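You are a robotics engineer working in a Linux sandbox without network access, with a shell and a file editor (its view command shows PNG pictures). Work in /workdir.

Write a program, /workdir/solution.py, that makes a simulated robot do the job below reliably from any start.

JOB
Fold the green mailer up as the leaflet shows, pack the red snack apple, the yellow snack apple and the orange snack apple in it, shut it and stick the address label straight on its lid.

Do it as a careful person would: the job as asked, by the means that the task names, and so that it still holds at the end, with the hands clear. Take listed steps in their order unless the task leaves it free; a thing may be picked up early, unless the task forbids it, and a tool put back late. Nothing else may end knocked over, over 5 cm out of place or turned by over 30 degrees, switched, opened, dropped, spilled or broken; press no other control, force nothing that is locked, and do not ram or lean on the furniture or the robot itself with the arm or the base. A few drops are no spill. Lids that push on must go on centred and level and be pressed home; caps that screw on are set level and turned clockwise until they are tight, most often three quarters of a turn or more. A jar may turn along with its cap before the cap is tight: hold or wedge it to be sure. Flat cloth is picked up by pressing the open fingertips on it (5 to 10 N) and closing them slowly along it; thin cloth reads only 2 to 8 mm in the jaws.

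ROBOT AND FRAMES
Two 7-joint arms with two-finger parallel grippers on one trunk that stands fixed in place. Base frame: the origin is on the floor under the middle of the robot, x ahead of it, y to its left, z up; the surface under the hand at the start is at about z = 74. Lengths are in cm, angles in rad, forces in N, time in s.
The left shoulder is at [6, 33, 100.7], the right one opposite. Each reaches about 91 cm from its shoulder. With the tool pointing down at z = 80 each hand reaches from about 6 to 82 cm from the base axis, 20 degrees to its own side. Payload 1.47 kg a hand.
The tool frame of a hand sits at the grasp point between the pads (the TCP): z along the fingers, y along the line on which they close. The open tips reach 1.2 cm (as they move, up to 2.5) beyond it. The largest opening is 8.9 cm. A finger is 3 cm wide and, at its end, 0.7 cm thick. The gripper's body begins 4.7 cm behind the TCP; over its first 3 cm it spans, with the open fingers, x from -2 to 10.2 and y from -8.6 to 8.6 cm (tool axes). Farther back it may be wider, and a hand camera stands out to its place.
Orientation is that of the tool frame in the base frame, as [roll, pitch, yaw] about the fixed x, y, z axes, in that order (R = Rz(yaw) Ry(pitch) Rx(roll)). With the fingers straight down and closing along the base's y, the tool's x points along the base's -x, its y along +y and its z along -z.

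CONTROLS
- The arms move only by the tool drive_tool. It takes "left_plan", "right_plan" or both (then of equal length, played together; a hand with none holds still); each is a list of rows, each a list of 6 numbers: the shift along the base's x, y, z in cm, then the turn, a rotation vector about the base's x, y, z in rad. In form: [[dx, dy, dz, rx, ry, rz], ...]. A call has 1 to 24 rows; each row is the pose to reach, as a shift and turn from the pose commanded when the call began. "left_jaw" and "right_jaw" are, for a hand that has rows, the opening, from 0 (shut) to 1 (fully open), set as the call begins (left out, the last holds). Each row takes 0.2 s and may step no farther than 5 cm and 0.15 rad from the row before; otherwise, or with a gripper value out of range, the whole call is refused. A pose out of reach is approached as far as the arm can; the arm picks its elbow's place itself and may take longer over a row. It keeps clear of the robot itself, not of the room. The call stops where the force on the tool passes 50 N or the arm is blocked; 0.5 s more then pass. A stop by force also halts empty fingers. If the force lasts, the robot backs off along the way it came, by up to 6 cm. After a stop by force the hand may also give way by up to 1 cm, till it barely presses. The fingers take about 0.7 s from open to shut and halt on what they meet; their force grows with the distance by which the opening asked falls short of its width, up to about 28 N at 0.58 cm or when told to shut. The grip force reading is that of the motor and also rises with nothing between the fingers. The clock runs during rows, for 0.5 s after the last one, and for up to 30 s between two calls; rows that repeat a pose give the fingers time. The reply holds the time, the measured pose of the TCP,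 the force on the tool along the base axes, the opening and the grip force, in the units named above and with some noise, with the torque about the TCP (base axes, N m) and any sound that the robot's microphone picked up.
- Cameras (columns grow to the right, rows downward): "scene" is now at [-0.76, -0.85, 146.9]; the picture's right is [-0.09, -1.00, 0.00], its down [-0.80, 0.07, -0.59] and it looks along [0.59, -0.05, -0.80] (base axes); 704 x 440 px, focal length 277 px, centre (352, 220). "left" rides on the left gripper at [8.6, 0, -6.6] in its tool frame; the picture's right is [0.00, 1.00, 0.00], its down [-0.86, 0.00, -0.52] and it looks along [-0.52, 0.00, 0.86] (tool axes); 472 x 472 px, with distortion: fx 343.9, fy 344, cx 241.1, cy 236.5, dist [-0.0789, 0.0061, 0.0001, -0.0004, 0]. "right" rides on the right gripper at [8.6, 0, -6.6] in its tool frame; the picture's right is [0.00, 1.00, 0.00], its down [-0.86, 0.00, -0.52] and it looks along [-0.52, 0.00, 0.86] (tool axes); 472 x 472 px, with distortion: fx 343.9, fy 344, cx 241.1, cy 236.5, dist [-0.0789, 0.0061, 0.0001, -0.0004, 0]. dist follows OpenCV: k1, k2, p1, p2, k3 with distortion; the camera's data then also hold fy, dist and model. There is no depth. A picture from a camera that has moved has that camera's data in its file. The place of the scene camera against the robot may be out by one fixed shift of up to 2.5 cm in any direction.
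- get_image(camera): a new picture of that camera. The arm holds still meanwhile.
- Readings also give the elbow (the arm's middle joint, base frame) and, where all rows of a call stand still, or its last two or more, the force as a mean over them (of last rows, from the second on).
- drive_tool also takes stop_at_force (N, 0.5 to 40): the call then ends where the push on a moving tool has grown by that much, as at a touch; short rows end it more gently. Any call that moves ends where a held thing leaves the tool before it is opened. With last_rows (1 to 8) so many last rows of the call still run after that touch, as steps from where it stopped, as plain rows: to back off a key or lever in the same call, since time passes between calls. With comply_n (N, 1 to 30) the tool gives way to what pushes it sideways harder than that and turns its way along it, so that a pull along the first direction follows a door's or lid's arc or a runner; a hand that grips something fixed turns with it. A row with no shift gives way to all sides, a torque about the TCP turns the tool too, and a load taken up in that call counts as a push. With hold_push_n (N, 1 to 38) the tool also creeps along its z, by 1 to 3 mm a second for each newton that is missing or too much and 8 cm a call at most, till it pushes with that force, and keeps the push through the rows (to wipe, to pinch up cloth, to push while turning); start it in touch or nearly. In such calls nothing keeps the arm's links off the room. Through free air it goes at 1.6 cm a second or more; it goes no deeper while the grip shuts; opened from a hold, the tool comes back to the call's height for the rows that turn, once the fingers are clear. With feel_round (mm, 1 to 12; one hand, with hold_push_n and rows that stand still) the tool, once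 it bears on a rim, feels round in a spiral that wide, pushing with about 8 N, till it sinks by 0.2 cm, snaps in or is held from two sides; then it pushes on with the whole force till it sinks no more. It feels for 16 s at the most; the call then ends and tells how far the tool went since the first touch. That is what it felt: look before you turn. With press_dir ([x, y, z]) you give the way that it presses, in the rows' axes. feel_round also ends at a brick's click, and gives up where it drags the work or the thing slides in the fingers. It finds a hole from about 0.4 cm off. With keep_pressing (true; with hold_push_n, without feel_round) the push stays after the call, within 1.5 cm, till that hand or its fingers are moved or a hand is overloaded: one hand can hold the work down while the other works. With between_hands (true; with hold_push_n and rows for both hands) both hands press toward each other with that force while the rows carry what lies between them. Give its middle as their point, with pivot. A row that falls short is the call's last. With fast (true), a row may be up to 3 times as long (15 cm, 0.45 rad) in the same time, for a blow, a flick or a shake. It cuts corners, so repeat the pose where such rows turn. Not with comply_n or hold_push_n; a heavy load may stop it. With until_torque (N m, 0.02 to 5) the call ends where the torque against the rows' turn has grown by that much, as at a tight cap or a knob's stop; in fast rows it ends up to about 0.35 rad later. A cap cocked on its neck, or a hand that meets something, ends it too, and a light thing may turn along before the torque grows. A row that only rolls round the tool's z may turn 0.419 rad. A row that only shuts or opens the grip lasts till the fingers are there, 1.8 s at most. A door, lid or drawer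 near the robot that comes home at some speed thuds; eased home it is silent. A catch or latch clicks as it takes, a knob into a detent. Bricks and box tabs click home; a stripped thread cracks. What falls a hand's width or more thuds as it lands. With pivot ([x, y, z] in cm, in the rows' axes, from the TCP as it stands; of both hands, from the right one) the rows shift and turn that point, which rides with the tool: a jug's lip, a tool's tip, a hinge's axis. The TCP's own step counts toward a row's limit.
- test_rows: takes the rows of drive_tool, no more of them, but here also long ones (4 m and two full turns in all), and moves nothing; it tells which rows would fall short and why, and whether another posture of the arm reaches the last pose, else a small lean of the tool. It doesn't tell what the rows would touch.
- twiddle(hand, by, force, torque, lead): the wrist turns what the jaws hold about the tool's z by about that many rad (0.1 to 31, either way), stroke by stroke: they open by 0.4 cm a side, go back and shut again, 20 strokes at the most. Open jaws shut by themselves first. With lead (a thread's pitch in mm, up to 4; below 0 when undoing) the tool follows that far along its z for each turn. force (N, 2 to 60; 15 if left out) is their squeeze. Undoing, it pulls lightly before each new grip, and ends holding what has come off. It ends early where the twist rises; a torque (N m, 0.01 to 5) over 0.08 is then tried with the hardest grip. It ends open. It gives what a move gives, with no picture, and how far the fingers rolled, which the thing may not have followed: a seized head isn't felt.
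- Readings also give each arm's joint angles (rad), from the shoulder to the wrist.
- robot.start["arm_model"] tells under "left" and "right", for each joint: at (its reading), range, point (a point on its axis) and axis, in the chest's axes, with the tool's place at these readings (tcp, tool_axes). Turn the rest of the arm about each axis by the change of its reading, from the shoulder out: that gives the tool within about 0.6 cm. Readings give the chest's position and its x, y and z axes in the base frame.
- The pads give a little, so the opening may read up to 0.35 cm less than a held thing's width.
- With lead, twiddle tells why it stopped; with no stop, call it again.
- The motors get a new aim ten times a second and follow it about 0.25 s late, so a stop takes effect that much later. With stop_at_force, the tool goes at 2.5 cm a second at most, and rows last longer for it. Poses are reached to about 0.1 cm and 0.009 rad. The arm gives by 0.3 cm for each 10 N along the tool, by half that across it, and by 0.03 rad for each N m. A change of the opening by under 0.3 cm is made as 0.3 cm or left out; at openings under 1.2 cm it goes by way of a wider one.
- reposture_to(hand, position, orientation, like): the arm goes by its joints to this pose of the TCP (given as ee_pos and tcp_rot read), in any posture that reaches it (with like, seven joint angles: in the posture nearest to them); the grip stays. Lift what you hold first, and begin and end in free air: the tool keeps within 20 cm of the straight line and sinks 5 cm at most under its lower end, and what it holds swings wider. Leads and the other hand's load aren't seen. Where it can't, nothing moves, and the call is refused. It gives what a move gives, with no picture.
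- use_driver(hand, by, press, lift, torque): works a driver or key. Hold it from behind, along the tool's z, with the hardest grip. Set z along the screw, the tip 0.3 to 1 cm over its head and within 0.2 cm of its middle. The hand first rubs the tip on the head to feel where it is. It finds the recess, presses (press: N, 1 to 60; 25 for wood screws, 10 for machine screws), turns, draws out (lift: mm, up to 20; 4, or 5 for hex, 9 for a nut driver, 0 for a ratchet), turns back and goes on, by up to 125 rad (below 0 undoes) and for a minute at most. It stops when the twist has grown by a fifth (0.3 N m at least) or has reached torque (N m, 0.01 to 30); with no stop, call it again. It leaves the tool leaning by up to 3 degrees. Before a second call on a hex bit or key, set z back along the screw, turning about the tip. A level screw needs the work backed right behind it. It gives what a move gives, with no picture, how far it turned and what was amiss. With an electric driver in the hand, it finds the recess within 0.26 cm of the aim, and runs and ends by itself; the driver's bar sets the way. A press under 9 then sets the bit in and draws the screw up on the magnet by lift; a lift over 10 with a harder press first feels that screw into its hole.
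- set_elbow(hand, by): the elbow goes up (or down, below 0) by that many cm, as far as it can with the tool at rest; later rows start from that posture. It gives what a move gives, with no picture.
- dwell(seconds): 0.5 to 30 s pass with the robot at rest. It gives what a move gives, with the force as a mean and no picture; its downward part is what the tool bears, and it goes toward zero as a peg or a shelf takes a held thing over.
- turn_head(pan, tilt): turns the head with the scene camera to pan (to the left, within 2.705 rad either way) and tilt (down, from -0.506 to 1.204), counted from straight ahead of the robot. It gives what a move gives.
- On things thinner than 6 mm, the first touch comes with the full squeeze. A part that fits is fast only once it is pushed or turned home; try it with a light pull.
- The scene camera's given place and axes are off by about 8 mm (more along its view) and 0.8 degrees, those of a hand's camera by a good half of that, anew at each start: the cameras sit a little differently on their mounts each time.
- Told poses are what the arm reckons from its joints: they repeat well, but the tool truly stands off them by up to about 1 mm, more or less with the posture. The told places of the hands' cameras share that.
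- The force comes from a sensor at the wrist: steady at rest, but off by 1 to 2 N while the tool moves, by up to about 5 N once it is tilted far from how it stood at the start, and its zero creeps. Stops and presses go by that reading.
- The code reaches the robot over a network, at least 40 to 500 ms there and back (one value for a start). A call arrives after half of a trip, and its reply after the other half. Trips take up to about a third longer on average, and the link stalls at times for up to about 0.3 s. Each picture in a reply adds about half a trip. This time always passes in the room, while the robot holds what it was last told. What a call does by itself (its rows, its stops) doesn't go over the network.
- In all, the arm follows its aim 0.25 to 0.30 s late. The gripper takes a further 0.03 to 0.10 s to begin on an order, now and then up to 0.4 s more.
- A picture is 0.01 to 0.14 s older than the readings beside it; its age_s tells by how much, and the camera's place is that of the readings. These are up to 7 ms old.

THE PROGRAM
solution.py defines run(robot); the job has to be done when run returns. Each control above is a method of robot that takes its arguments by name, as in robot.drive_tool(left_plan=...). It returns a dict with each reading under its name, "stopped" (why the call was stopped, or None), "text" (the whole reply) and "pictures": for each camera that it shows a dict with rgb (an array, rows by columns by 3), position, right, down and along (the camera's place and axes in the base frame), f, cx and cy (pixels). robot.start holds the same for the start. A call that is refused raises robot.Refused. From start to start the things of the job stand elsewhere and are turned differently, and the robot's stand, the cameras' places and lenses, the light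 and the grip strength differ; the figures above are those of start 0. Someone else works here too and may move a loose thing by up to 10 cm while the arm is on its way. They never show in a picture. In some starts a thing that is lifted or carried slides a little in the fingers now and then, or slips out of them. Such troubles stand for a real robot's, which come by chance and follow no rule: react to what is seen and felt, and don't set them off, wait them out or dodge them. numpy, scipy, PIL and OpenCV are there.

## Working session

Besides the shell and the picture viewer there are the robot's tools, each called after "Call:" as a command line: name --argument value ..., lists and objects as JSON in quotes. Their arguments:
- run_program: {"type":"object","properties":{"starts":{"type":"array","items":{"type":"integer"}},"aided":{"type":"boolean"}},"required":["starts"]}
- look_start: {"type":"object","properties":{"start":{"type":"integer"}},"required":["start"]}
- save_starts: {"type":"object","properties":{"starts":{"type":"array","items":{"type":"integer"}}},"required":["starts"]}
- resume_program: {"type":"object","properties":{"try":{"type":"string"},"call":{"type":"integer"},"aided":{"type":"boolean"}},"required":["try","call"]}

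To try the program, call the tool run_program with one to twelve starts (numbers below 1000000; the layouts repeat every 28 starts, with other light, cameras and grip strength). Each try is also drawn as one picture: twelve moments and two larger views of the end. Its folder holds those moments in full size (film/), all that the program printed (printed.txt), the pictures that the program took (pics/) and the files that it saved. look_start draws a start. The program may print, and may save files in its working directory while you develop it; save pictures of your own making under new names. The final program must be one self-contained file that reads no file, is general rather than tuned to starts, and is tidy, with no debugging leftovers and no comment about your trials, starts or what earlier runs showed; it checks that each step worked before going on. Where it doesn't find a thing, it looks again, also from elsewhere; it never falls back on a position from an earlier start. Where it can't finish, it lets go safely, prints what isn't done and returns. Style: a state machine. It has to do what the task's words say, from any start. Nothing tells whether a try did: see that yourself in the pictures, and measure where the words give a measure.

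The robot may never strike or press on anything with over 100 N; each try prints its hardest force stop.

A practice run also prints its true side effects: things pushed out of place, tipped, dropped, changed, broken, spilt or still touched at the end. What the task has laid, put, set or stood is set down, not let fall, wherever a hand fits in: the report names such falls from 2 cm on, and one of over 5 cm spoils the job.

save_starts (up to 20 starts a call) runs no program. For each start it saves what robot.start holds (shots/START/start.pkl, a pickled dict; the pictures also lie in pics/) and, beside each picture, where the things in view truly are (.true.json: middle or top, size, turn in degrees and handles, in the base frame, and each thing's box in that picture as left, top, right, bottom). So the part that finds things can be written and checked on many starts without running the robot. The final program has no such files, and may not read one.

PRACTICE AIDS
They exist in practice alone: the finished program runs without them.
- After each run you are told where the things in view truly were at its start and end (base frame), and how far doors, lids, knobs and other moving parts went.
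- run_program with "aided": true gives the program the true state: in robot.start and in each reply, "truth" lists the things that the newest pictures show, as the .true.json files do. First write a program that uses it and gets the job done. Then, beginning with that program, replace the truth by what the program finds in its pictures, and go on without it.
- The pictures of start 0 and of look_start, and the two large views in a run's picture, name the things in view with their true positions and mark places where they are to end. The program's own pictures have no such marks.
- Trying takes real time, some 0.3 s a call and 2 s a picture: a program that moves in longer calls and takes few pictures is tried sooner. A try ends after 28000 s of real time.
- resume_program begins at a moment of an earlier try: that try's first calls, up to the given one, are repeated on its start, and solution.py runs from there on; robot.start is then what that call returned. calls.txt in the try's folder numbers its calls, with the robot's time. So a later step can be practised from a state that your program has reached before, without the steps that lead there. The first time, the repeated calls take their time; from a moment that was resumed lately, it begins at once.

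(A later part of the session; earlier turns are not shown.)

```bash
cd /workdir; cat src/b_sight.py
```

```text
# ---------------------------------------------------------------- seeing

class View:
    """One picture with its camera, and the kinds of colour in it."""

    def __init__(self, camera, picture):
        self.camera = camera
        self.position = np.array(picture['position'], float)
        self.axes = np.column_stack([picture[key] for key in ('right', 'down', 'along')])
        self.focal = vec(picture['f'], picture.get('fy', picture['f']))
        self.centre = vec(picture['cx'], picture['cy']) - 0.5
        self.dist = np.array(picture.get('dist', np.zeros(5)), float)
        rgb = cv2.GaussianBlur(np.asarray(picture['rgb'], np.float32), (0, 0), 0.7) + 4
        self.shape = rgb.shape[:2]
        lowest = rgb.min(axis=2)
        grey = lowest > 0.72 * rgb.max(axis=2)
        white = np.median(rgb[grey & (lowest >= np.percentile(lowest[grey], 60))], axis=0)
        red, green, blue = np.moveaxis(rgb / white, 2, 0)
        low, high = np.minimum(np.minimum(red, green), blue), np.maximum(np.maximum(red, green), blue)
        self.level, self.hue = red, green / red
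        self.colours = {
            'card': (green > 1.22 * red) & (blue > 0.58 * green) & (blue < 1.03 * green) & (green > 0.09),
            'pale': (low > 0.45) & (low > 0.76 * high),
            'dark': (high < 0.55) & (green < 1.22 * red) & (blue > 0.9 * green) & (red < 1.25 * green),
            'fruit': (red > 1.55 * blue) & (red > 1.1 * green) & (red > 0.3)}

    def card(self):
        """Where the card shows, without specks and without the leaflet's small drawings of it."""
        _, labels, stats, _ = cv2.connectedComponentsWithStats(self.colours['card'].astype(np.uint8))
        return self.colours['card'] & (stats[:, 4] > 300)[labels]

    def place(self, mounts):
        """The camera's place and axes, corrected for how it sits on its mount."""
        error = np.array([mounts[self.camera, i] for i in range(6)])
        return self.position + self.axes @ error[:3], self.axes @ spin(error[3:])

    def project(self, points, mounts):
        position, R = self.place(mounts)
        local = (points - position) @ R
        flat = local[..., :2] / np.maximum(local[..., 2:], 0.5)
        r = np.minimum((flat ** 2).sum(axis=-1, keepdims=True), 2.0)
        k1, k2, _, _, k3 = self.dist
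        return self.centre + self.focal * flat * (1 + r * (k1 + r * (k2 + r * k3)))

    def rays(self, pixels, mounts):
        position, R = self.place(mounts)
        flat = cv2.undistortPoints(((pixels - self.centre) / self.focal).reshape(-1, 1, 2), np.eye(3),
                                   self.dist * vec(1, 1, 0, 0, 1)).reshape(-1, 2)
        rays = np.c_[flat, np.ones(len(flat))] @ R.T
        return position, rays / np.linalg.norm(rays, axis=1, keepdims=True)

    def chart(self, colour, points, mounts):
        """Whether each of a grid of points shows that colour."""
        return sample(self.colours[colour], self.project(points, mounts)) > 0.5


def sample(image, pixels):
    pixels = np.clip(pixels, -9, 9999).astype(np.float32)
    return cv2.remap(image.astype(np.float32), pixels[..., 0], pixels[..., 1], cv2.INTER_LINEAR)


def grid(xs, ys, z):
    x, y = np.meshgrid(xs, ys, indexing='ij')
    return np.stack([x, y, np.full(x.shape, float(z))], axis=-1)


def mirrored(half):
    return half + [(-x, y) for x, y in half[::-1]]


def rectangle(x0, x1, y0, y1):
    return [(x0, y0), (x1, y0), (x1, y1), (x0, y1)]


class Sheet:
    """Flat panels joined by hinges. A state gives its x, y and yaw and each hinge's angle."""

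    def __init__(self, panels, height, thickness, colour):
        self.panels, self.height, self.thickness, self.colour = panels, height, thickness, colour
        self.corners, self.rims = [], []
        for _, _, _, outline in panels.values():
            corners = np.c_[outline, np.zeros(len(outline))]
            rims = []
            for start, end in zip(corners, np.roll(corners, -1, axis=0)):
                count = max(1, round(norm(end - start) / 0.8))
                rims += [(start + (end - start) * (i + 0.5) / count, unit(end - start)) for i in range(count)]
            self.corners.append(corners)
            self.rims.append(np.array(rims))

    def frames(self, state):
        root = state.get('root', ORIGIN)
        frames = {None: (root.R @ rot(UP, state['yaw']), root.p + root.R @ vec(state['x'], state['y'], self.height))}
        for name, (parent, hinge, outward, _) in self.panels.items():
            R, shift = frames[parent]
            turn, hinge = rot(np.cross(outward, UP), state.get(name, 0)), vec(*hinge, 0)
            frames[name] = R @ turn, shift + R @ (hinge - turn @ hinge)
        return [frames[name] for name in self.panels]

    def rim(self, state):
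        """Points along the panels' edges on both faces, and the edges' directions."""
        frames = self.frames(state)
        points = np.concatenate([rims[:, 0] @ R.T + shift + self.thickness / 2 * vec(-1, 1)[:, None, None] * R[:, 2]
                                 for (R, shift), rims in zip(frames, self.rims)], axis=1)
        return points, np.concatenate([rims[:, 1] @ R.T for (R, _), rims in zip(frames, self.rims)])

    def surface(self, state):
        """Points on the panels' edges and in their middles."""
        return np.concatenate([np.r_[rims[::2, 0], corners.mean(axis=0, keepdims=True)] @ R.T + shift
                               for (R, shift), rims, corners in zip(self.frames(state), self.rims, self.corners)])

    def silhouette(self, state, view):
        mask = np.zeros(view.shape, np.uint8)
        for (R, shift), corners in zip(self.frames(state), self.corners):
            slab = corners @ R.T + shift + self.thickness / 2 * vec(-1, 1)[:, None, None] * R[:, 2]
            pixels = np.clip(view.project(slab.reshape(-1, 3), state), -2000, 2000)
            cv2.fillConvexPoly(mask, cv2.convexHull((pixels * 8).round().astype(np.int32)), 1, shift=3)
        return mask > 0

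    def edges(self, state, view, background, reach):
        """Looks across the silhouette for the sheet's edge. Gives which rim points were met and where."""
        faces, directions = self.rim(state)
        pixels = view.project(faces, state)
        along = view.project(faces[0] + 0.1 * directions, state) - pixels[0]
        across = along[:, ::-1] * vec(1, -1) / (np.linalg.norm(along, axis=1, keepdims=True) + 1e-9)
        normals, index = np.r_[across, -across], np.tile(np.arange(len(across)), 2)
        face = (((pixels[1] - pixels[0])[index] * normals).sum(axis=1) > 0).astype(int)
        start = pixels[face, index]
        covered = sample(self.silhouette(state, view), start[:, None] + normals[:, None] * vec(-2, 2, 4, 6)[:, None])
        keep = (covered[:, 0] > 0.5) & (covered[:, 1:].max(axis=1) < 0.3)
        if not keep.any():
            return np.zeros(0, int), np.zeros(0, int), np.zeros((0, 2)), np.zeros((0, 2))
        face, index, start, normals = face[keep], index[keep], start[keep], normals[keep]
        offsets = np.arange(-reach - 3, reach + 3.1, 0.5)
        lines = start[:, None] + normals[:, None] * offsets[:, None]
        level = sample(view.level, lines)
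        valid = (sample(view.colours[self.colour], lines)[:, :-12] > 0.6) & (
            sample(view.colours[background], lines)[:, 12:] > 0.6)
        slope = np.abs(level[:, 7:-5] - level[:, 5:-7])
        best = (slope * valid / (1 + (offsets[6:-6] / (1.5 * reach)) ** 2)).argmax(axis=1)
        rows, near = np.arange(len(best))[:, None], np.clip(best[:, None] + np.arange(-2, 3), 0, slope.shape[1] - 1)
        weights = slope[rows, near] ** 3 + 1e-12
        found = start + normals * ((offsets[6:-6][near] * weights).sum(axis=1) / weights.sum(axis=1))[:, None]
        met = (valid & (slope > 0.04))[rows[:, 0], best]
        return face[met], index[met], found[met], normals[met]

    def fit(self, state, spreads, views, background='pale', reaches=(14, 8, 4, 3)):
        """Adjusts the values named in spreads to the pictures. Also tells how many rim points agree."""
        names, scale = list(spreads), np.array(list(spreads.values()), float)
        first, change = np.array([state[name] for name in names], float), np.zeros(len(names))

        def adjusted(change):
            return {**state, **dict(zip(names, first + change * scale))}

        def misses(change):
            trial = adjusted(change)
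            faces = self.rim(trial)[0]
            return np.concatenate([((view.project(faces[face, index], trial) - found) * normals).sum(axis=1)
                                   for view, (face, index, found, normals) in zip(views, edges)])

        for reach in reaches:
            edges = [self.edges(adjusted(change), view, background, reach) for view in views]
            miss = misses(change)
            slopes = np.column_stack([misses(change + 0.01 * step) - miss for step in np.eye(len(names))]) / 0.01
            step = np.zeros(len(names))
            for width in np.geomspace(reach, reach / 4, 6):
                weights = 0.3 / (1 + ((miss + slopes @ step) / width) ** 2) ** 2
                step = -np.linalg.solve(slopes.T * weights @ slopes + np.eye(len(names)),
                                        slopes.T * weights @ miss + change)
            change = change + step
        return adjusted(change), int((np.abs(misses(change)) < 1.5).sum())


def mailer_panels():
    """The die-cut blank (X along the box, Y toward its lid): parent, hinge point, way outward, outline."""
    panels = {
        'base': (None, (0, 0), X, rectangle(-10.33, 10.33, -5.9, 5.9)),
        'front': ('base', (0, -5.9), -Y, rectangle(-10, 10, -12.8, -5.9)),
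        'back': ('base', (0, 5.9), Y, rectangle(-10, 10, 5.9, 12.78)),
        'lid': ('back', (0, 12.78), Y, rectangle(-9.2, 9.2, 12.78, 24.27)),
        'tuck': ('lid', (0, 24.27), Y, mirrored([(8.7, 24.27), (8.7, 28.6), (8.4, 29.6), (7.7, 30.3), (6.7, 30.6)]))}
    ear = [(10, 6.1), (15.35, 6.5), (15.35, 11), (13, 12.33), (10, 12.55)]
    wing = [(9.2, 13.05), (11.1, 13.65), (13.2, 15.4), (15.1, 17.9), (15.1, 21.45), (9.2, 23.55)]
    for side in (1, -1):
        for name, parent, hinge, outline in (
                ('outer', 'base', 10.33, rectangle(10.33, 17.23, -5.95, 5.95)),
                ('top', ('outer', side), 17.23, rectangle(17.23, 17.91, -5.95, 5.95)),
                ('inner', ('top', side), 17.91, [(17.91, -5.6), (24.55, -5.25), (24.55, 5.25), (17.91, 5.6)]),
                ('front ear', 'front', 10, [(x, -y) for x, y in ear]),
                ('back ear', 'back', 10, ear),
                ('wing', 'lid', 9.2, wing)):
            panels[name, side] = (parent, (side * hinge, 0), side * X, [(side * x, y) for x, y in outline])
    return panels


MAILER = Sheet(mailer_panels(), TABLE + 0.15, 0.3, 'card')
FEEDER_TOP = 7.5
LABEL = Sheet({'held': (None, (0, 0), X, rectangle(-5, -1.67, -5, -1.67)),
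               'droop': ('held', (0, -1.67), Y, rectangle(-5, -1.67, -1.67, 5)),
               'sag': ('droop', (-1.67, 0), X, rectangle(-1.67, 1.67, -5, 5)),
               'curl': ('sag', (1.67, 0), X, rectangle(1.67, 5, -5, 5))}, TABLE + FEEDER_TOP, 0.02, 'pale')
FEEDER = Sheet({'block': (None, (0, 0), X, rectangle(-6, 6, -2, 8.3))}, TABLE + 3.7, 7.4, 'dark')
APPLE = 2.65


def place_of(state):
    return {key: state[key] for key in ('x', 'y', 'yaw')}


def frame_of(state):
    return Frame(state['x'], state['y'], state['yaw'])


def placed(state, frame):
    return {**state, 'x': frame.x, 'y': frame.y, 'yaw': frame.yaw}


def grown(mask, cells):
    disc = cv2.getStructuringElement(cv2.MORPH_ELLIPSE, (2 * cells + 1, 2 * cells + 1))
    return cv2.dilate(mask.astype(np.uint8), disc) > 0


def largest_patch(mask):
    _, labels, stats, _ = cv2.connectedComponentsWithStats(mask.astype(np.uint8))
    return labels == 1 + stats[1:, 4].argmax() if len(stats) > 1 else mask


def best_match(picture, pattern_at):
    """Slides and turns a pattern over a chart. Gives the score, the cell and the angle of the best place."""
    best = (-np.inf, None, None)
    for yaw in range(-180, 180, 4):
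        scores = cv2.filter2D(picture.astype(np.float32), -1, pattern_at(yaw), borderType=cv2.BORDER_CONSTANT)
        if scores.max() > best[0]:
            best = (scores.max(), np.unravel_index(scores.argmax(), scores.shape), yaw)
    return best


def stamp(outlines, yaw, half, cell):
    """Outlines turned by yaw and drawn about the middle of a small chart."""
    size = round(half / cell)
    chart = np.zeros((2 * size + 1, 2 * size + 1), np.uint8)
    for outline in outlines:
        cells = np.array(outline)[:, :2] @ rot(UP, yaw)[:2, :2].T / cell + size
        cv2.fillPoly(chart, [(cells[:, ::-1] * 8).round().astype(np.int32)], 1, shift=3)
    return chart.astype(np.float32)


def spot_blank(view, mounts):
    """The rough place of the flat blank anywhere on the table, or None."""
    points = grid(np.arange(10, 110), np.arange(-70, 60), TABLE)
    chart = view.chart('card', points, mounts) - 0.5 * view.chart('pale', points, mounts)
    score, cell, yaw = best_match(chart, lambda yaw: stamp(MAILER.corners, yaw, 33, 1))
    return {'x': points[cell][0], 'y': points[cell][1], 'yaw': yaw} if score > 500 else None


def spot_label(view, mounts):
    """The rough place of the label on its dark feeder, or None."""
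    points = grid(np.arange(22, 95, 0.5), np.arange(-25, 70, 0.5), TABLE + FEEDER_TOP)
    dark, pale = view.chart('dark', points, mounts), view.chart('pale', points, mounts)

    def pattern(yaw):
        paper = stamp([rectangle(-4.6, 4.6, -5, 4.6)], yaw, 12, 0.5)
        block = stamp([rectangle(-5.8, 5.8, -1.5, 8)], yaw, 12, 0.5) * (
            1 - stamp([rectangle(-4.9, 4.9, -5, 5)], yaw, 12, 0.5))
        return block / block.sum() - paper / paper.sum()

    score, cell, yaw = best_match(dark.astype(float) - pale, pattern)
    trials = [LABEL.fit({**mounts, 'x': points[cell][0], 'y': points[cell][1], 'yaw': (yaw + turn) % 360 - 180},
                        {'x': 1, 'y': 1, 'yaw': 6}, [view], 'dark', (6, 4, 3))[0] for turn in (0, 90, 180, 270)]

    def likeness(state):
        block = FEEDER.silhouette(state, view) & ~LABEL.silhouette(state, view)
        return view.colours['dark'][block].sum() - view.colours['pale'][block].sum()

    return place_of(max(trials, key=likeness)) if score > 0.9 else None


def feeder_has_left(view, state, arms):
    """Whether the feeder's place shows no feeder, as far as no arm hides it."""
    block = np.uint8(~grown(~FEEDER.silhouette(state, view) | LABEL.silhouette(state, view), 1))
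    for point in np.concatenate([arm.links for arm in arms]):
        depth = (point - view.position) @ view.axes[:, 2]
        if depth > 10:
            cv2.circle(block, view.project(point, state).astype(int).tolist(), int(12 * view.focal[0] / depth), 0, -1)
    return block.sum() > 150 and view.colours['pale'][block > 0].mean() > 0.3


def spot_apples(view, mounts):
    """The middles of the apples that stand on the table, from their round outlines."""
    mask = cv2.morphologyEx(view.colours['fruit'].astype(np.uint8), cv2.MORPH_OPEN, np.ones((3, 3), np.uint8))
    height, apples = TABLE + APPLE, []

    def misses(middle, eye, rim):
        return np.linalg.norm(np.cross(rim, vec(*middle, height) - eye), axis=1) - APPLE

    for contour in cv2.findContours(mask, cv2.RETR_EXTERNAL, cv2.CHAIN_APPROX_NONE)[0]:
        blob = cv2.drawContours(np.zeros_like(mask), [contour], 0, 1, -1)
        depth = cv2.distanceTransform(np.pad(blob, 1), cv2.DIST_L2, 5)[1:-1, 1:-1]
        eye, rim = view.rays(contour[:, 0].astype(float), mounts)
        while depth.max() > 4:
            row, column = np.unravel_index(depth.argmax(), depth.shape)
            ray = view.rays(vec(column, row), mounts)[1][0]
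            distance = (height - eye[2]) / min(ray[2], -0.05)
            radius = APPLE * view.focal[0] / distance
            if not 0.65 * radius < depth.max() < 1.5 * radius:
                break
            cv2.circle(depth, (int(column), int(row)), round(1.25 * radius), 0, -1)
            middle = (eye + distance * ray)[:2]
            fit = least_squares(misses, middle, loss='cauchy', f_scale=0.25,
                                args=(eye, rim[misses(middle, eye, rim) < 1.5]))
            if (np.abs(fit.fun) < 0.45).sum() > 2.2 * radius and all(norm(fit.x - other) > 3 for other in apples):
                apples.append(fit.x)
    return apples


def yellowness(view, mounts, apple):
    """Low for the red apple, middling for the orange one and high for the yellow one."""
    pixels = view.project(grid(*np.linspace(apple - 1.5, apple + 1.5, 7).T, TABLE + APPLE), mounts)
    return np.median(sample(view.hue, pixels))


class Room:
    """What stays where it is: the table's edges, the wall on its right, the leaflet and the label feeder."""

    CELL, BLUR, WALL_GAP = 0.25, 1.5, 7
    POINTS = grid(np.arange(15, 115, CELL), np.arange(-95, 95, CELL), TABLE)

    def __init__(self, view, state, feeder, apples):
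        self.feeder = frame_of(feeder)
        xs, ys = self.POINTS[:, 0, 0], self.POINTS[0, :, 1]
        pixels = view.project(self.POINTS, state)
        level = cv2.GaussianBlur(view.level, (0, 0), 0.8)
        plain = view.colours['pale'] & (np.hypot(*np.gradient(level)) < 0.02 * level)
        covered = sample(grown(MAILER.silhouette(state, view) | FEEDER.silhouette({**state, **feeder}, view), 5),
                         pixels) > 0.5
        for apple in apples:
            covered |= np.linalg.norm(self.POINTS[..., :2] - apple, axis=-1) < 7
        plain = sample(plain, pixels) > 0.5
        top = largest_patch(grown(~grown(~(plain | covered), 4), 4))
        bare = grown(top & plain, 6) & view.chart('pale', self.POINTS, state)
        columns = np.flatnonzero((top & plain).sum(axis=0) > 60)
        front = xs[bare[:, columns].argmax(axis=0)]
        if len(columns) < 200:
            raise Trouble('the table top is not in sight')
        self.line = vec(0, np.percentile(front, 35))
        for width in (3, 1.5, 0.7):
            near = np.abs(front - self.edge(ys[columns])) < width
            self.line = np.polyfit(ys[columns][near], front[near], 1)
        depth = self.POINTS[..., 0] - self.edge(self.POINTS[..., 1])
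        self.right = float(np.median(ys[bare[(xs > self.edge(0) + 12) & (xs < self.edge(0) + 36)].argmax(axis=1)]))
        clutter = ~top & (depth > 25) & (depth < 64) & (ys > self.right + 3) & (ys < ys[columns[-1]] - 10)
        leaflet = np.zeros(top.shape, np.uint8)
        cells = cv2.findNonZero(largest_patch(grown(~grown(~clutter, 8), 8)).astype(np.uint8))
        if cells is not None:
            cv2.fillConvexPoly(leaflet, cv2.convexHull(cells), 1)
        leaflet = np.maximum.accumulate(leaflet)
        outside, inside = (cv2.distanceTransform(mask, cv2.DIST_L2, 5) for mask in (1 - leaflet, leaflet))
        self.to_leaflet = self.CELL * (outside - inside) + self.BLUR

    def edge(self, y):
        """The x of the table's front edge."""
        return np.polyval(self.line, y)

    def on_table(self, place):
        return 0 < place[0] - self.edge(place[1]) < 70 and 0 < place[1] - self.right < 127

    def clearance(self, points):
        """How near the points come to the feeder, the wall or the leaflet, which leans back."""
        beyond = np.abs(self.feeder.local(points) - vec(0, 3.15, 0)) - vec(6, 5.15, FEEDER_TOP)
        height = points[:, 2:] - TABLE
        cells = ((points[:, :2] - height * vec(0.35, 0) - self.POINTS[0, 0, :2]) / self.CELL).astype(int)
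        cells = np.clip(cells, 0, np.array(self.to_leaflet.shape) - 1)
        return min(np.linalg.norm(np.maximum(beyond, 0), axis=1).min(), self.to_leaflet[tuple(cells.T)].min(),
                   points[:, 1].min() - self.right + self.WALL_GAP)


class Eyes:
    """The cameras, and what they have shown of the mailer."""

    CAMERAS = {'scene': 1.0, 'left': 0.6, 'right': 0.6}

    def __init__(self, bot):
        self.bot, self.views, self.shapes, self.loose = bot, [], [], []
        self.state = dict.fromkeys([*MAILER.panels, *itertools.product(self.CAMERAS, range(6))], 0.0)

    @property
    def box(self):
        return frame_of(self.state)

    def view(self, camera):
        return View(camera, self.bot.ask('get_image', camera=camera)['pictures'][camera])

    def calibrate(self, views):
        """Finds the flat blank and the errors of the cameras' mounts together."""
        spreads = {'x': 3, 'y': 3, 'yaw': 5}
        for camera, scale in self.CAMERAS.items():
            spreads.update({(camera, i): scale * spread for i, spread in enumerate((0.6, 0.6, 1.2) + 3 * (0.014,))})
        state, count = MAILER.fit(self.state, spreads, views, reaches=(30, 20, 14, 8, 4, 3, 3))
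        if min(MAILER.fit(state, {'x': 0.01}, [view], reaches=(3,))[1] for view in views) < 35:
            raise Trouble('the pictures of the blank do not agree')
        self.state = state

    def stray(self, state):
        """The share of the card near the mailer in the scene picture that lies outside its outline."""
        distance = cv2.distanceTransform(np.uint8(~MAILER.silhouette(state, self.views[0])), cv2.DIST_L2, 3)
        near = distance[self.views[0].card & (distance < 50)]
        return (near > 3).sum() / max(len(near), 1)

    def foresee(self, *shapes, loose=()):
        """Notes the shapes that the next piece of work may leave, the intended one first."""
        now = {hinge: self.state[hinge] for hinge in MAILER.panels}
        self.shapes, self.loose = [{**now, **shape} for shape in (*shapes, {})], list(loose)

    def track(self, arms, loose=()):
        """Looks with the head and these arms. Finds the mailer's place, the likeliest shape and the loose hinges."""
        self.views = [self.view(camera) for camera in ('scene', *(arm.name for arm in arms))]
        shapes, loose = self.shapes or [{}], list(dict.fromkeys([*self.loose, *loose]))
        spreads = {'x': 1.5, 'y': 1.5, 'yaw': 4, **dict.fromkeys(loose, 6)}

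        def fitted(state):
            state = MAILER.fit(state, spreads, self.views, reaches=(14, 8))[0]
            for hinge in loose:
                trials = {turn: {**state, hinge: state[hinge] + turn} for turn in range(-18, 19, 3)}
                state = trials[min(trials, key=lambda turn: self.mismatch(trials[turn]) + 0.0006 * abs(turn))]
            return MAILER.fit(state, spreads, self.views, reaches=(8, 4, 3))

        def likeliest(state):
            fits = [fitted({**state, **shape}) for shape in shapes]
            return min(fits, key=lambda fit: self.mismatch(fit[0]) - 0.004 * (fit is fits[0]))

        state, count = likeliest(self.state)
        if count < 50 or self.stray(state) > 0.04:
            trials = [MAILER.fit({**state, 'x': self.box.x + dx, 'y': self.box.y + dy, 'yaw': self.box.yaw + turn},
                                 {'x': 5, 'y': 5, 'yaw': 12}, self.views[:1], reaches=(20, 14, 8))[0]
                      for dx, dy, turn in itertools.product((-7, 0, 7), (-7, 0, 7), (-20, 0, 20))]
            state, count = likeliest(min([state, *trials], key=self.mismatch))
        if count < 50 or self.stray(state) > 0.15:
            raise Trouble('the mailer does not look as expected')
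        self.state = state
        if arms:
            self.shapes, self.loose = [], []
        return self.box

    def mismatch(self, state):
        """How many pixels of the last pictures speak against a state, as a share of the mailer's own."""
        total = 0
        for view in self.views:
            drawn = MAILER.silhouette(state, view)
            total += ((drawn & view.colours['pale']).sum() + (view.card & ~drawn).sum()) / max(view.card.sum(), 2000)
        return total
```

```bash
cd /workdir; cat dev/lg.sh; echo; cat dev/jolt.py; W=190 dev/lg.sh runs/053_start74/log.txt 'PLAN' 'ZZZZ' | head -150; cat runs/053_start74/printed.txt | tail -20
```

```text
#!/bin/bash
# dev/lg.sh log 'from-regex' 'to-regex' : compact log view
sed -n "/$2/,/${3:-^END}/p" $1 | grep -vE " pic (scene|left|right)| dwell" | sed -E 's/ J\[[^]]*\] E\[[^]]*\]//g; s/ mm [0-9.]+ stray [0-9.]+ cpu [0-9.]+//; s/travel\/travel/tr/; s/the force on the tool changed by as much.*//; s/  +/ /g; s/\[ /[/g' | cut -c1-${W:-200}

# dev: emulate someone moving things (the program's belief is put back afterwards)
def _keep(f):
    def g(job):
        before = dict(job.eyes.state); job.stand_aside(); f(job); job.stand_aside(); job.eyes.state = before
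    return g
def _cage(job):
    b = job.eyes.box; way = blend(b, Frame(b.x + 6, b.y - 5, b.yaw + 10)); fingers, way = job.plan.strokes_along(way)[0]
    poise_at_notches(job.bot, fingers, b); steer_blank(job.bot, fingers, way)
def _carry(dx, dy, turn):
    def f(job):
        b = job.eyes.box; job.hold(job.left, Frame(b.x + dx, b.y + dy, b.yaw + turn)); job.let_go()
    return f
def _push(side, y):
    def f(job):
        F = job.eyes.box.side(side); hand = job.right if side > 0 else job.left
        hand.travel(low(F, 14, y, 10), gap=0); hand.move(low(F, 13, y, 3), low(F, 3, y, 3), low(F, 9, y, 3), low(F, 14, y, 10), step=1.5)
    return f
def _feeder(job):
    f = job.room.feeder; job.room.feeder = Frame(f.x + 5, f.y + 7, f.yaw + 10)
def _apple(job):
    pick = job.pick
    def once(choice, *a):
        job.pick = pick; choice[0] += vec(-5, -7); return pick(choice, *a)
    job.pick = once
def SETUP(job, dev):
    x = [t['centre'][0] for t in dev.start['truth'] if t['name'] == 'address label']; x = round(x[0]) if x else 0
    sets = {56: {'back wall': _keep(_cage), 'left ears': _feeder, 'pack': _apple, 'shut': _keep(_push(1, 0.5))},
            62: {'front wall': _keep(_carry(6, -6, 12)), 'pack': _keep(_carry(3, 8, -12)), 'stick': _keep(_push(1, -1))},
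            60: {'right ears': _keep(_carry(5, 7, -15)), 'right wing': _keep(_carry(5, -7, 15)), 'shut': _keep(_push(-1, -1)), 'peel': _feeder}}
    JOLTS.update(sets.get(x, {})); log('JOLTS', x, list(JOLTS))
DEV_TRIES = 4
PLAN edge [-0. 32.] right -74.5 feeder [41.65 11.35 74. ] -102.32006119033586 (41.8, 11.5, 81.5, -102.0, 0) [(37.7, -45.4, 76.5), (52.5, -40.2, 76.6), (54.8, -51.9, 76.6)] {'back wall': ('r'
== slide call 17 t=40 apples [[37.9, -45.1], [52.6, -40.1], [54.9, -51.9]]
 20 72s pick/tr R [-41.23 9.41 13.69] F[0 -1 -1] g8.88
 22 73s clear_way/pick/take_apple R [-41.57 9.43 8.79] F[1 0 0] g8.88
 23 76s clear_way/pick/take_apple R [-41.5 9.43 2.72] F[0 0 0] g8.88
 24 78s pick/take_apple/grip R [-41.6 9.43 1.8 ] F[0 0 0] g5.48
 25 79s clear_way/pick/take_apple R [-41.58 9.48 12.8 ] F[0 0 -1] g5.48
 26 81s park/tr R [-46.76 8.47 10.76] F[0 0 -1] g5.48
 27 83s clear_way/park/set_apple_down R [-46.75 8.47 4.28] F[0 0 -1] g5.48
 28 85s clear_way/park/set_apple_down R [-46.8 8.41 1.82] F[0 -1 0] g5.48 STOP stopped in row 8 (right hand): 
 29 86s park/set_apple_down/grip R [-46.8 8.42 2.45] F[0 0 0] g7.99
 30 88s clear_way/park/set_apple_down R [-46.72 8.57 9.85] F[0 0 0] g7.99
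 31 89s slide/clear_way/park R [-46.72 8.56 13.38] F[0 0 0] g7.99
 32 90s pick/tr R [-36.99 27.22 13.78] F[0 0 -1] g8.88
 34 92s clear_way/pick/take_apple R [-37.4 27.32 8.75] F[0 0 0] g8.88
 35 95s clear_way/pick/take_apple R [-37.35 27.33 2.71] F[0 0 0] g8.88
 36 96s pick/take_apple/grip R [-37.36 27.32 1.72] F[0 0 0] g5.21
 37 98s clear_way/pick/take_apple R [-37.4 27.34 12.77] F[0 -1 -1] g5.21
 38 100s park/tr R [-49.03 24.35 10.75] F[0 0 -1] g5.21
 39 101s clear_way/park/set_apple_down R [-49.04 24.3 4.22] F[0 0 -1] g5.21
 40 104s clear_way/park/set_apple_down R [-49.04 24.35 1.73] F[0 0 0] g5.21 STOP stopped in row 8 (right hand): 
 41 105s park/set_apple_down/grip R [-49.04 24.35 2.33] F[0 0 0] g7.75
 42 106s clear_way/park/set_apple_down R [-49.02 24.26 9.81] F[0 0 -1] g7.75
 43 107s slide/clear_way/park R [-49.09 24.26 13.34] F[0 0 -1] g7.75
 44 109s pick/tr R [-29.82 13.32 13.73] F[0 0 0] g8.84
 46 110s clear_way/pick/take_apple R [-30.23 13.39 8.73] F[0 0 0] g8.84
 47 113s clear_way/pick/take_apple R [-30.16 13.41 2.73] F[0 0 0] g8.84
 48 115s pick/take_apple/grip R [-30.17 13.42 1.76] F[0 0 0] g5.31
 49 117s clear_way/pick/take_apple R [-30.15 13.44 12.71] F[0 0 -1] g5.31
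 50 120s park/tr R [-49.84 16.06 10.71] F[1 0 -1] g5.31
 51 121s clear_way/park/set_apple_down R [-49.92 16.1 4.19] F[0 0 -1] g5.31
 52 123s clear_way/park/set_apple_down R [-49.9 16.06 1.77] F[0 0 0] g5.31 STOP stopped in row 8 (right hand): 
 53 124s park/set_apple_down/grip R [-49.9 16.06 2.36] F[0 0 0] g7.79
 54 126s clear_way/park/set_apple_down R [-49.93 16.16 9.87] F[0 0 0] g7.79
 55 127s slide/clear_way/park R [-49.82 16.11 13.29] F[1 0 0] g7.79
 56 129s stand_aside/tr R [-30.03 29.12 39.38] F[0 0 -1] g7.79
 57 133s approach/poise_at_notches/travel L [14.79 13.7 9. ] F[0 0 0] g0.0 R [-14.85 13.7 9.05] F[0 0 0] g0.0
SEE 60 (69.96,-12.25,82.0) err [-0.14 -0.06 0.1 ] 0.0 tilt 0 | 
 61 135s slide/steer_blank L [14.8 13.69 2.03] F[0 0 0] g0.0 R [-14.79 13.72 1.99] F[0 -1 0] g0.0
 62 136s slide/steer_blank L [14.79 13.64 0.19] F[0 0 0] g0.0 R [-14.77 13.75 0.21] F[0 0 0] g0.0
 63 138s slide/steer_blank L [12.89 13.11 -0.07] F[3 0 6] g0.0 R [-13.12 13.19 0. ] F[-4 1 7] g0.0
 64 143s slide/steer_blank L [-1.99 25.47 -0.04] F[4 0 8] g0.0 R [-25.38 14.24 0. ] F[6 1 11] g0.0
TROUBLE slide the left arm fell short
 65 145s back_off/grip L [-2.13 25.61 0.17] F[0 0 4] g3.04 r [-25.38 14.24 0. ] F[5 1 10] g0.0
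 66 147s back_off L [-1.97 25.48 13.59] F[1 0 0] g3.0 r [-25.38 14.24 0. ] F[5 1 10] g0.0
 67 149s back_off/grip R [-25.48 14.21 0.24] F[0 0 6] g3.0
 68 151s back_off R [-25.75 14.43 13.61] F[0 0 0] g3.0
 69 155s stand_aside/tr L [45.12 39.53 38.23] F[0 0 0] g3.0
 71 159s stand_aside/tr R [-30.45 29.2 38.16] F[0 0 0] g3.0
SEE 73 (60.71,-18.76,107.8) err [-0.16 -0.05 0.2 ] 0.2 tilt 0 | 
 74 164s lookout/tr R [18.06 -3. 17.03] F[0 -1 -1] g0.0
SEE 76 (60.70,-18.80,107.8) err [-0.13 -0.06 0.2 ] 0.2 tilt 0 | 
 77 168s stand_aside/tr R [-11.01 28.42 38.58] F[0 0 0] g0.0
== slide call 77 t=168 apples [[55.0, -57.5], [39.0, -57.5], [47.0, -59.5]]
 80 177s approach/poise_at_notches/travel L [14.81 13.7 8.96] F[0 0 0] g0.0 R [-14.85 13.68 9.04] F[0 0 -1] g0.0
SEE 83 (60.58,-18.66,108.0) err [-0.3 -0.13 0.2 ] -0.0 tilt 0 | 
 84 179s slide/steer_blank L [14.87 13.69 2.1 ] F[0 -1 0] g0.0 R [-14.8 13.69 2.05] F[0 0 0] g0.0
 85 181s slide/steer_blank L [14.92 13.67 0.17] F[0 0 0] g0.0 R [-14.86 13.67 0.24] F[0 -1 0] g0.0
 86 183s slide/steer_blank L [12.98 13.18 -0.05] F[4 1 7] g0.0 R [-13.13 13.2 0.01] F[-3 1 5] g0.0
 87 187s slide/steer_blank L [9. 26.18 -0.04] F[4 -3 9] g0.0 R [-14.88 16.33 -0.01] F[2 5 9] g0.0
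 88 188s slide/steer_blank L [10.45 27.47 0.19] F[0 0 0] g0.0 R [-16.78 15.83 0.17] F[0 0 0] g0.0
 89 190s slide/steer_blank L [10.45 27.54 3.62] F[0 -1 0] g0.0 R [-16.83 15.82 6.13] F[0 0 0] g0.0
TROUBLE slide the left arm fell short
 90 191s back_off/grip L [10.51 27.5 3.57] F[0 -1 0] g3.0
 91 192s back_off L [10.45 27.47 4.75] F[-1 0 0] g3.0
 92 193s back_off/grip R [-16.8 15.81 6.06] F[0 0 0] g3.0
 93 195s back_off R [-16.8 15.71 20.07] F[0 0 0] g3.0
 94 199s stand_aside/tr L [61.19 4.95 38.48] F[0 -1 0] g3.0
 95 202s stand_aside/tr R [-11.08 28.46 38.55] F[0 0 0] g3.0
SEE 96 (51.32,-19.42,130.5) err [-0.11 -0.01 0.2 ] 0.5 tilt 0 | 
 97 207s lookout/tr R [18.07 -3.08 16.92] F[0 -1 -1] g0.0
SEE 99 (51.35,-19.43,130.5) err [-0.09 0.01 0.2 ] 0.5 tilt 0 | 
 100 212s stand_aside/tr R [-4.76 22.89 38.57] F[0 0 0] g0.0
== slide call 100 t=212 apples [[55.0, -57.5], [39.0, -57.5], [47.0, -59.5]]
 103 218s approach/poise_at_notches/travel L [18.16 -7.87 9.05] F[0 -1 0] g0.0 R [-11.35 25.84 9.02] F[0 0 0] g0.0
SEE 106 (51.37,-19.43,130.8) err [-0.07 0.02 0.2 ] 0.2 tilt 0 | 
 107 220s slide/steer_blank L [18.22 -7.86 2.01] F[-1 -1 0] g0.0 R [-11.37 25.83 2. ] F[0 0 0] g0.0
 108 223s slide/steer_blank L [18.17 -7.76 0.24] F[0 -1 0] g0.0 R [-11.36 25.81 0.18] F[0 0 0] g0.0
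 109 225s slide/steer_blank L [17.19 -6.92 -0.06] F[4 -4 7] g0.0 R [-10.6 25.07 -0.01] F[-3 2 8] g0.0
 110 230s slide/steer_blank L [22.32 18. -0.37] F[0 0 0] g0.0 R [-18.92 8.74 -0.02] F[0 4 8] g0.0
 111 231s slide/steer_blank L [21.22 19.98 -0.39] F[0 -1 0] g0.0 R [-18.74 6.67 -0.01] F[0 5 9] g0.0
 112 232s slide/steer_blank L [22.57 20.57 0.11] F[0 -1 0] g0.0 R [-19.64 5.81 0.05] F[0 0 0] g0.0
 113 234s slide/steer_blank L [22.56 20.6 3.59] F[0 0 0] g0.0 R [-19.67 5.84 6.08] F[0 0 0] g0.0
TROUBLE slide the right arm fell short
 114 235s back_off/grip L [22.56 20.6 3.54] F[0 -1 0] g3.0
 115 236s back_off L [22.61 20.6 4.14] F[0 0 0] g3.0
 116 237s back_off/grip R [-19.69 5.87 6.01] F[0 0 0] g3.0
 117 238s back_off R [-19.69 5.88 20. ] F[0 0 0] g3.0
 118 242s stand_aside/tr L [52.87 -26.72 38.49] F[0 -1 0] g3.0
 119 244s stand_aside/tr R [-4.71 23.08 38.53] F[0 0 0] g3.0
SEE 120 (51.37,-19.43,130.8) err [8.25 6.44 0.2 ] 67.2 tilt 0 | 
 121 250s lookout/tr R [17.93 -2.97 16.98] F[0 0 -1] g0.0
SEE 123 (51.37,-19.43,130.8) err [8.25 6.44 0.2 ] 67.2 tilt 0 | 
== slide call 123 t=250 apples [[55.0, -57.5], [39.0, -57.5], [47.0, -59.5]]
 126 258s stand_aside/tr R [-4.68 23.01 38.56] F[0 0 0] g0.0
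 127 261s approach/poise_at_notches/travel L [18.21 -7.77 9. ] F[0 0 0] g0.0 R [-11.43 25.88 8.98] F[0 0 0] g0.0
SEE 130 (51.37,-19.43,130.8) err [8.25 6.44 0.2 ] 67.2 tilt 0 | 
TROUBLE slide the mailer does not look as expected
 131 263s back_off/grip L [18.1 -7.84 8.93] F[0 0 0] g3.0
 132 265s back_off L [18.17 -7.85 23.01] F[0 0 0] g3.0
 133 266s back_off/grip R [-11.44 25.85 8.96] F[0 0 0] g3.0
 134 268s back_off R [-11.41 25.86 23.01] F[0 0 -1] g3.0
 135 271s stand_aside/tr L [52.81 -26.68 38.48] F[0 0 0] g3.0
 136 275s stand_aside/tr R [-4.73 23.1 38.47] F[0 0 0] g3.0
SEE 137 (51.37,-19.43,130.8) err [8.25 6.44 0.2 ] 67.2 tilt 0 | 
 138 280s lookout/tr R [17.97 -2.97 16.95] F[0 0 0] g0.0
SEE 140 (51.37,-19.43,130.8) err [8.25 6.44 0.2 ] 67.2 tilt 0 | 
END 141 279.9
slide: the left arm fell short
slide: the left arm fell short
slide: the right arm fell short
slide: the mailer does not look as expected
Not done: slide, back wall, front wall, right ears, left ears, left flap, left latch, right flap, right latch, place, pack, right wing, left wing, tuck, crease, shut, peel, stick, smooth
```

```bash
cd /workdir; ls runs/053_start74 runs/053_start74/film; cat dev/log.py
```

```text
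runs/053_start74:
calls.txt
film
film.png
log.txt
pics
printed.txt
snap_017_slide.txt
snap_077_slide.txt
snap_100_slide.txt
snap_123_slide.txt
solution.py
tracks.pkl

runs/053_start74/film:
00_0s.png
01_19s.png
02_41s.png
03_88s.png
04_113s.png
05_143s.png
06_169s.png
07_199s.png
08_214s.png
09_250s.png
10_275s.png
11_281s.png


# ---- dev logger (not part of the final program)
import pickle, traceback, time, base64, zlib
np.set_printoptions(precision=2, suppress=True, linewidth=200)
SHORT = lambda n: n[13:].replace('right ', 'R').replace('left ', 'L').replace(' wall', '').replace('wall ', '').replace(' ear', 'E').replace('lid wing', 'wing').replace(' flap', '')
def KEY(k): return k if isinstance(k, str) else ('R' if k[1] > 0 else 'L') + k[0].replace(' ear', 'E')
LOG = open('log.txt', 'w', buffering=1)
def log(*a): print(*a, file=LOG)
SNAP = None
class Dev:
    def __init__(s, robot):
        s.r = robot; s.start = dict(robot.start); s.Refused = robot.Refused; s.n = 0; s.job = None; s.truth = {}; s.t = 0; s.pics = []
        if SNAP: s.start['arm_model'] = SNAP['model']; s.n = SNAP['call']
    def __getattr__(s, name):
        f = getattr(s.r, name)
        def call(**kw):
            names = [x.name for x in traceback.extract_stack() if x.name not in ('<module>', 'run', 'play', 'move', '<lambda>', 'call', 'wrapped', 'together', 'traced', '<listcomp>', '_run_code', '_run_module_as_main', 'run_path', '_run_module_code', 'g', 'ask')]
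            where = '/'.join(names[-3:])
            try: rep = f(**kw)
            except s.Refused as e: log('  REFUSED', where, str(e)[:200]); raise
            s.n += 1; s.t = rep.get('time', s.t)
            for t in rep.get('truth', []) if rep.get('pictures') else []:
                if 'now' in t: s.truth[SHORT(t['name'])] = t['now']
                if t['name'] == 'green mailer': s.truth['M'] = (*t['centre'], t['yaw'], t['tilt'])
                if t['name'] == 'snack apple': s.truth.setdefault('A', set()).add(tuple(t['centre']))
                if t['name'] == 'address label': s.truth['L'] = (*t['centre'], t['yaw'], t['tilt'])
            if name == 'get_image':
                p = rep['pictures'][kw['camera']]; s.pics.append((s.n, kw['camera'], int(np.asarray(p['rgb']).astype(np.int64).sum())))
                heard = rep['text'].partition('heard:')[2].split('\n')[0]
                log(f'  {s.n} {s.t:.0f}s ' + (f'HEARD {heard}' if heard else f'pic {kw["camera"]} {where}')); return rep
            F = s.job.eyes.box if s.job and 'x' in s.job.eyes.state else Frame(0, 0, 0); out = []
            for h in ('left', 'right'):
                if h + '_plan' in kw or kw.get('hand') == h or np.linalg.norm(rep[h + '_wrist_force']) > 4:
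                    P = Pose(rep[h + '_ee_pos'], Rotation.from_euler('xyz', rep[h + '_tcp_rot']).as_matrix()); g = rep[h + '_finger_gap']
                    out.append(f"{h[0].upper() if h + '_plan' in kw else h[0]} {F.local(P.back(-tip_reach(g)).p)} F{np.round(np.array(rep[h + '_wrist_force']) @ F.R).astype(int)} g{g}" + f" J{np.round(rep[h + '_joint angles'], 1)} E{np.round(rep[h + '_elbow']).astype(int)}")
            heard = rep['text'].partition('heard:')[2].split('\n')[0]
            log(f'  {s.n} {s.t:.0f}s {where if name == "drive_tool" else name}', *out, *(['STOP', rep['stopped'][:90]] if rep.get('stopped') else []), *(['HEARD', heard] if heard else []))
            return rep
        return call
def instrument(job, dev):
    tracks = []
    def traced(name):
        f = getattr(job.eyes, name)
        def g(*a, **kw):
            before = dict(job.eyes.state); t0 = time.process_time()
            if name != 'calibrate': dev.truth = {}
            try: return f(*a, **kw)
            finally:
                st, T = job.eyes.state, dev.truth; M = T.get('M')
                hinges = ' '.join(f"{KEY(k)}={st[k]:.0f}" + (f"/{T[KEY(k)]:.0f}" if KEY(k) in T else '') for k in MAILER.panels if abs(st[k]) > 1.5 or abs(T.get(KEY(k), 0)) > 1.5)
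                err = f"err {frame_of(st).local(M[:3]).round(2)} {signed(M[3] - st['yaw']):.1f} tilt {M[4]}" if M else ''
                mm = f'mm {job.eyes.mismatch(st):.3f} stray {job.eyes.stray(st):.3f}' if job.eyes.views else ''
                log(f"SEE {dev.n} ({st['x']:.2f},{st['y']:.2f},{st['yaw']:.1f}) {err} {mm} cpu {time.process_time() - t0:.1f} | {hinges}", *([sorted(T['A'])] if 'A' in T and job.packed else []))
                tracks.append(dict(call=dev.n, before=before, after=dict(st), truth=dict(T), args=list(a[1:]), pics=dev.pics[-len(job.eyes.views):] if name != 'calibrate' else list(dev.pics)))
                pickle.dump(tracks, open('tracks.pkl', 'wb'))
        setattr(job.eyes, name, g)
    traced('track'); traced('calibrate')
    fit0 = LABEL.fit
    def label_fit(state, spreads, views, *a):
        out, n = fit0(state, spreads, views, *a)
        if len(views) > 1:
            log('LABEL', dev.n, n, {k: round(float(out[k]), 2) for k in spreads}, 'truth', dev.truth.get('L'), dev.truth.get('M'))
            labels.append(dict(call=dev.n, before={**state, 'root': vars(state.get('root', ORIGIN))}, after={k: out[k] for k in spreads}, spreads=spreads, args=a, pics=dev.pics[-len(views):])); pickle.dump(labels, open('labels.pkl', 'wb'))
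        return out, n
    labels = []; LABEL.fit = label_fit
    def wrap(name, f):
        def wrapped():
            log(f'== {name} call {dev.n} t={dev.t:.0f} apples {[a.round(1).tolist() for a in job.apples]}')
            if job.plan:
                fr = lambda b: (b.x, b.y, b.yaw)
                snap = dict(state=name, call=dev.n, model=dev.start['arm_model'], eyes=dict(job.eyes.state), 
                            room={**{k: v for k, v in vars(job.room).items() if k not in ('feeder', 'to_leaflet')}}, leaflet=np.packbits(job.room.to_leaflet < Room.BLUR), feeder=fr(job.room.feeder),
                            holder=job.holder and job.holder.name, hold_at=job.hold_at and (fr(job.hold_at[0]), *job.hold_at[1:]), apples=job.apples, packed=job.packed, labelled=job.labelled, pinch=job.pinch and tuple(job.pinch),
                            aims={a.name: (a.aim.p, a.aim.R) for a in job.bot.arms})
                open(f'snap_{dev.n:03d}_{name.replace(" ", "_")}.txt', 'w').write(base64.b64encode(zlib.compress(pickle.dumps(snap, 4))).decode())
            if name in STOP_AT: return 'done'
            if name in JOLTS:
                log('JOLT', name); JOLTS.pop(name)(job); log('JOLTED')
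            try: nxt = f()
            except (Trouble, dev.Refused) as e: log('TROUBLE', name, e); raise
            if name == 'survey': log('PLAN edge', job.room.line, 'right', job.room.right, 'feeder', vars(job.room.feeder)['origin'], job.room.feeder.yaw, dev.truth.get('L'), sorted(dev.truth.get('A', [])), {k: (job.plan.hands[k].name[0], round(b.x), b.y, b.yaw) for k, b in job.plan.stations.items()})
            return nxt
        return wrapped
    job.states = {k: wrap(k, f) for k, f in job.states.items()}
STOP_AT = ()
JOLTS = {}
SETUP = None
DEV_TRIES = None
def run(robot):
    dev = Dev(robot); job = dev.job = Job(dev); instrument(job, dev)
    if DEV_TRIES: job.TRIES = DEV_TRIES
    if SETUP: SETUP(job, dev)
    if SNAP:
        S = SNAP; job.eyes.state = {**job.eyes.state, **S['eyes']}
        r = job.room = Room.__new__(Room); vars(r).update(S['room']); r.feeder = Frame(*S['feeder']); sh = Room.POINTS.shape[:2]
        m = np.unpackbits(S['leaflet'])[:sh[0] * sh[1]].reshape(sh); r.to_leaflet = Room.CELL * (cv2.distanceTransform(1 - m, cv2.DIST_L2, 5) - cv2.distanceTransform(m, cv2.DIST_L2, 5)) + Room.BLUR
        job.plan = Plan(job.bot, r); job.holder = S['holder'] and getattr(job, S['holder']); job.hold_at = S['hold_at'] and (Frame(*S['hold_at'][0]), *S['hold_at'][1:])
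        job.apples, job.packed, job.pinch = S['apples'], S['packed'], S['pinch'] and Pinch(*S['pinch'])
        job.labelled = S.get('labelled', False)
        for a in job.bot.arms: a.aim = Pose(*S['aims'][a.name]); a.jaw = a.gap if a.gap > 1.2 else 0
    try: job.run(*([SNAP['state']] if SNAP else []))
    except Exception: log(traceback.format_exc()); raise
    finally:
        for c in ('scene',): job.eyes.view(c)
        log('END', dev.n, dev.t)
```

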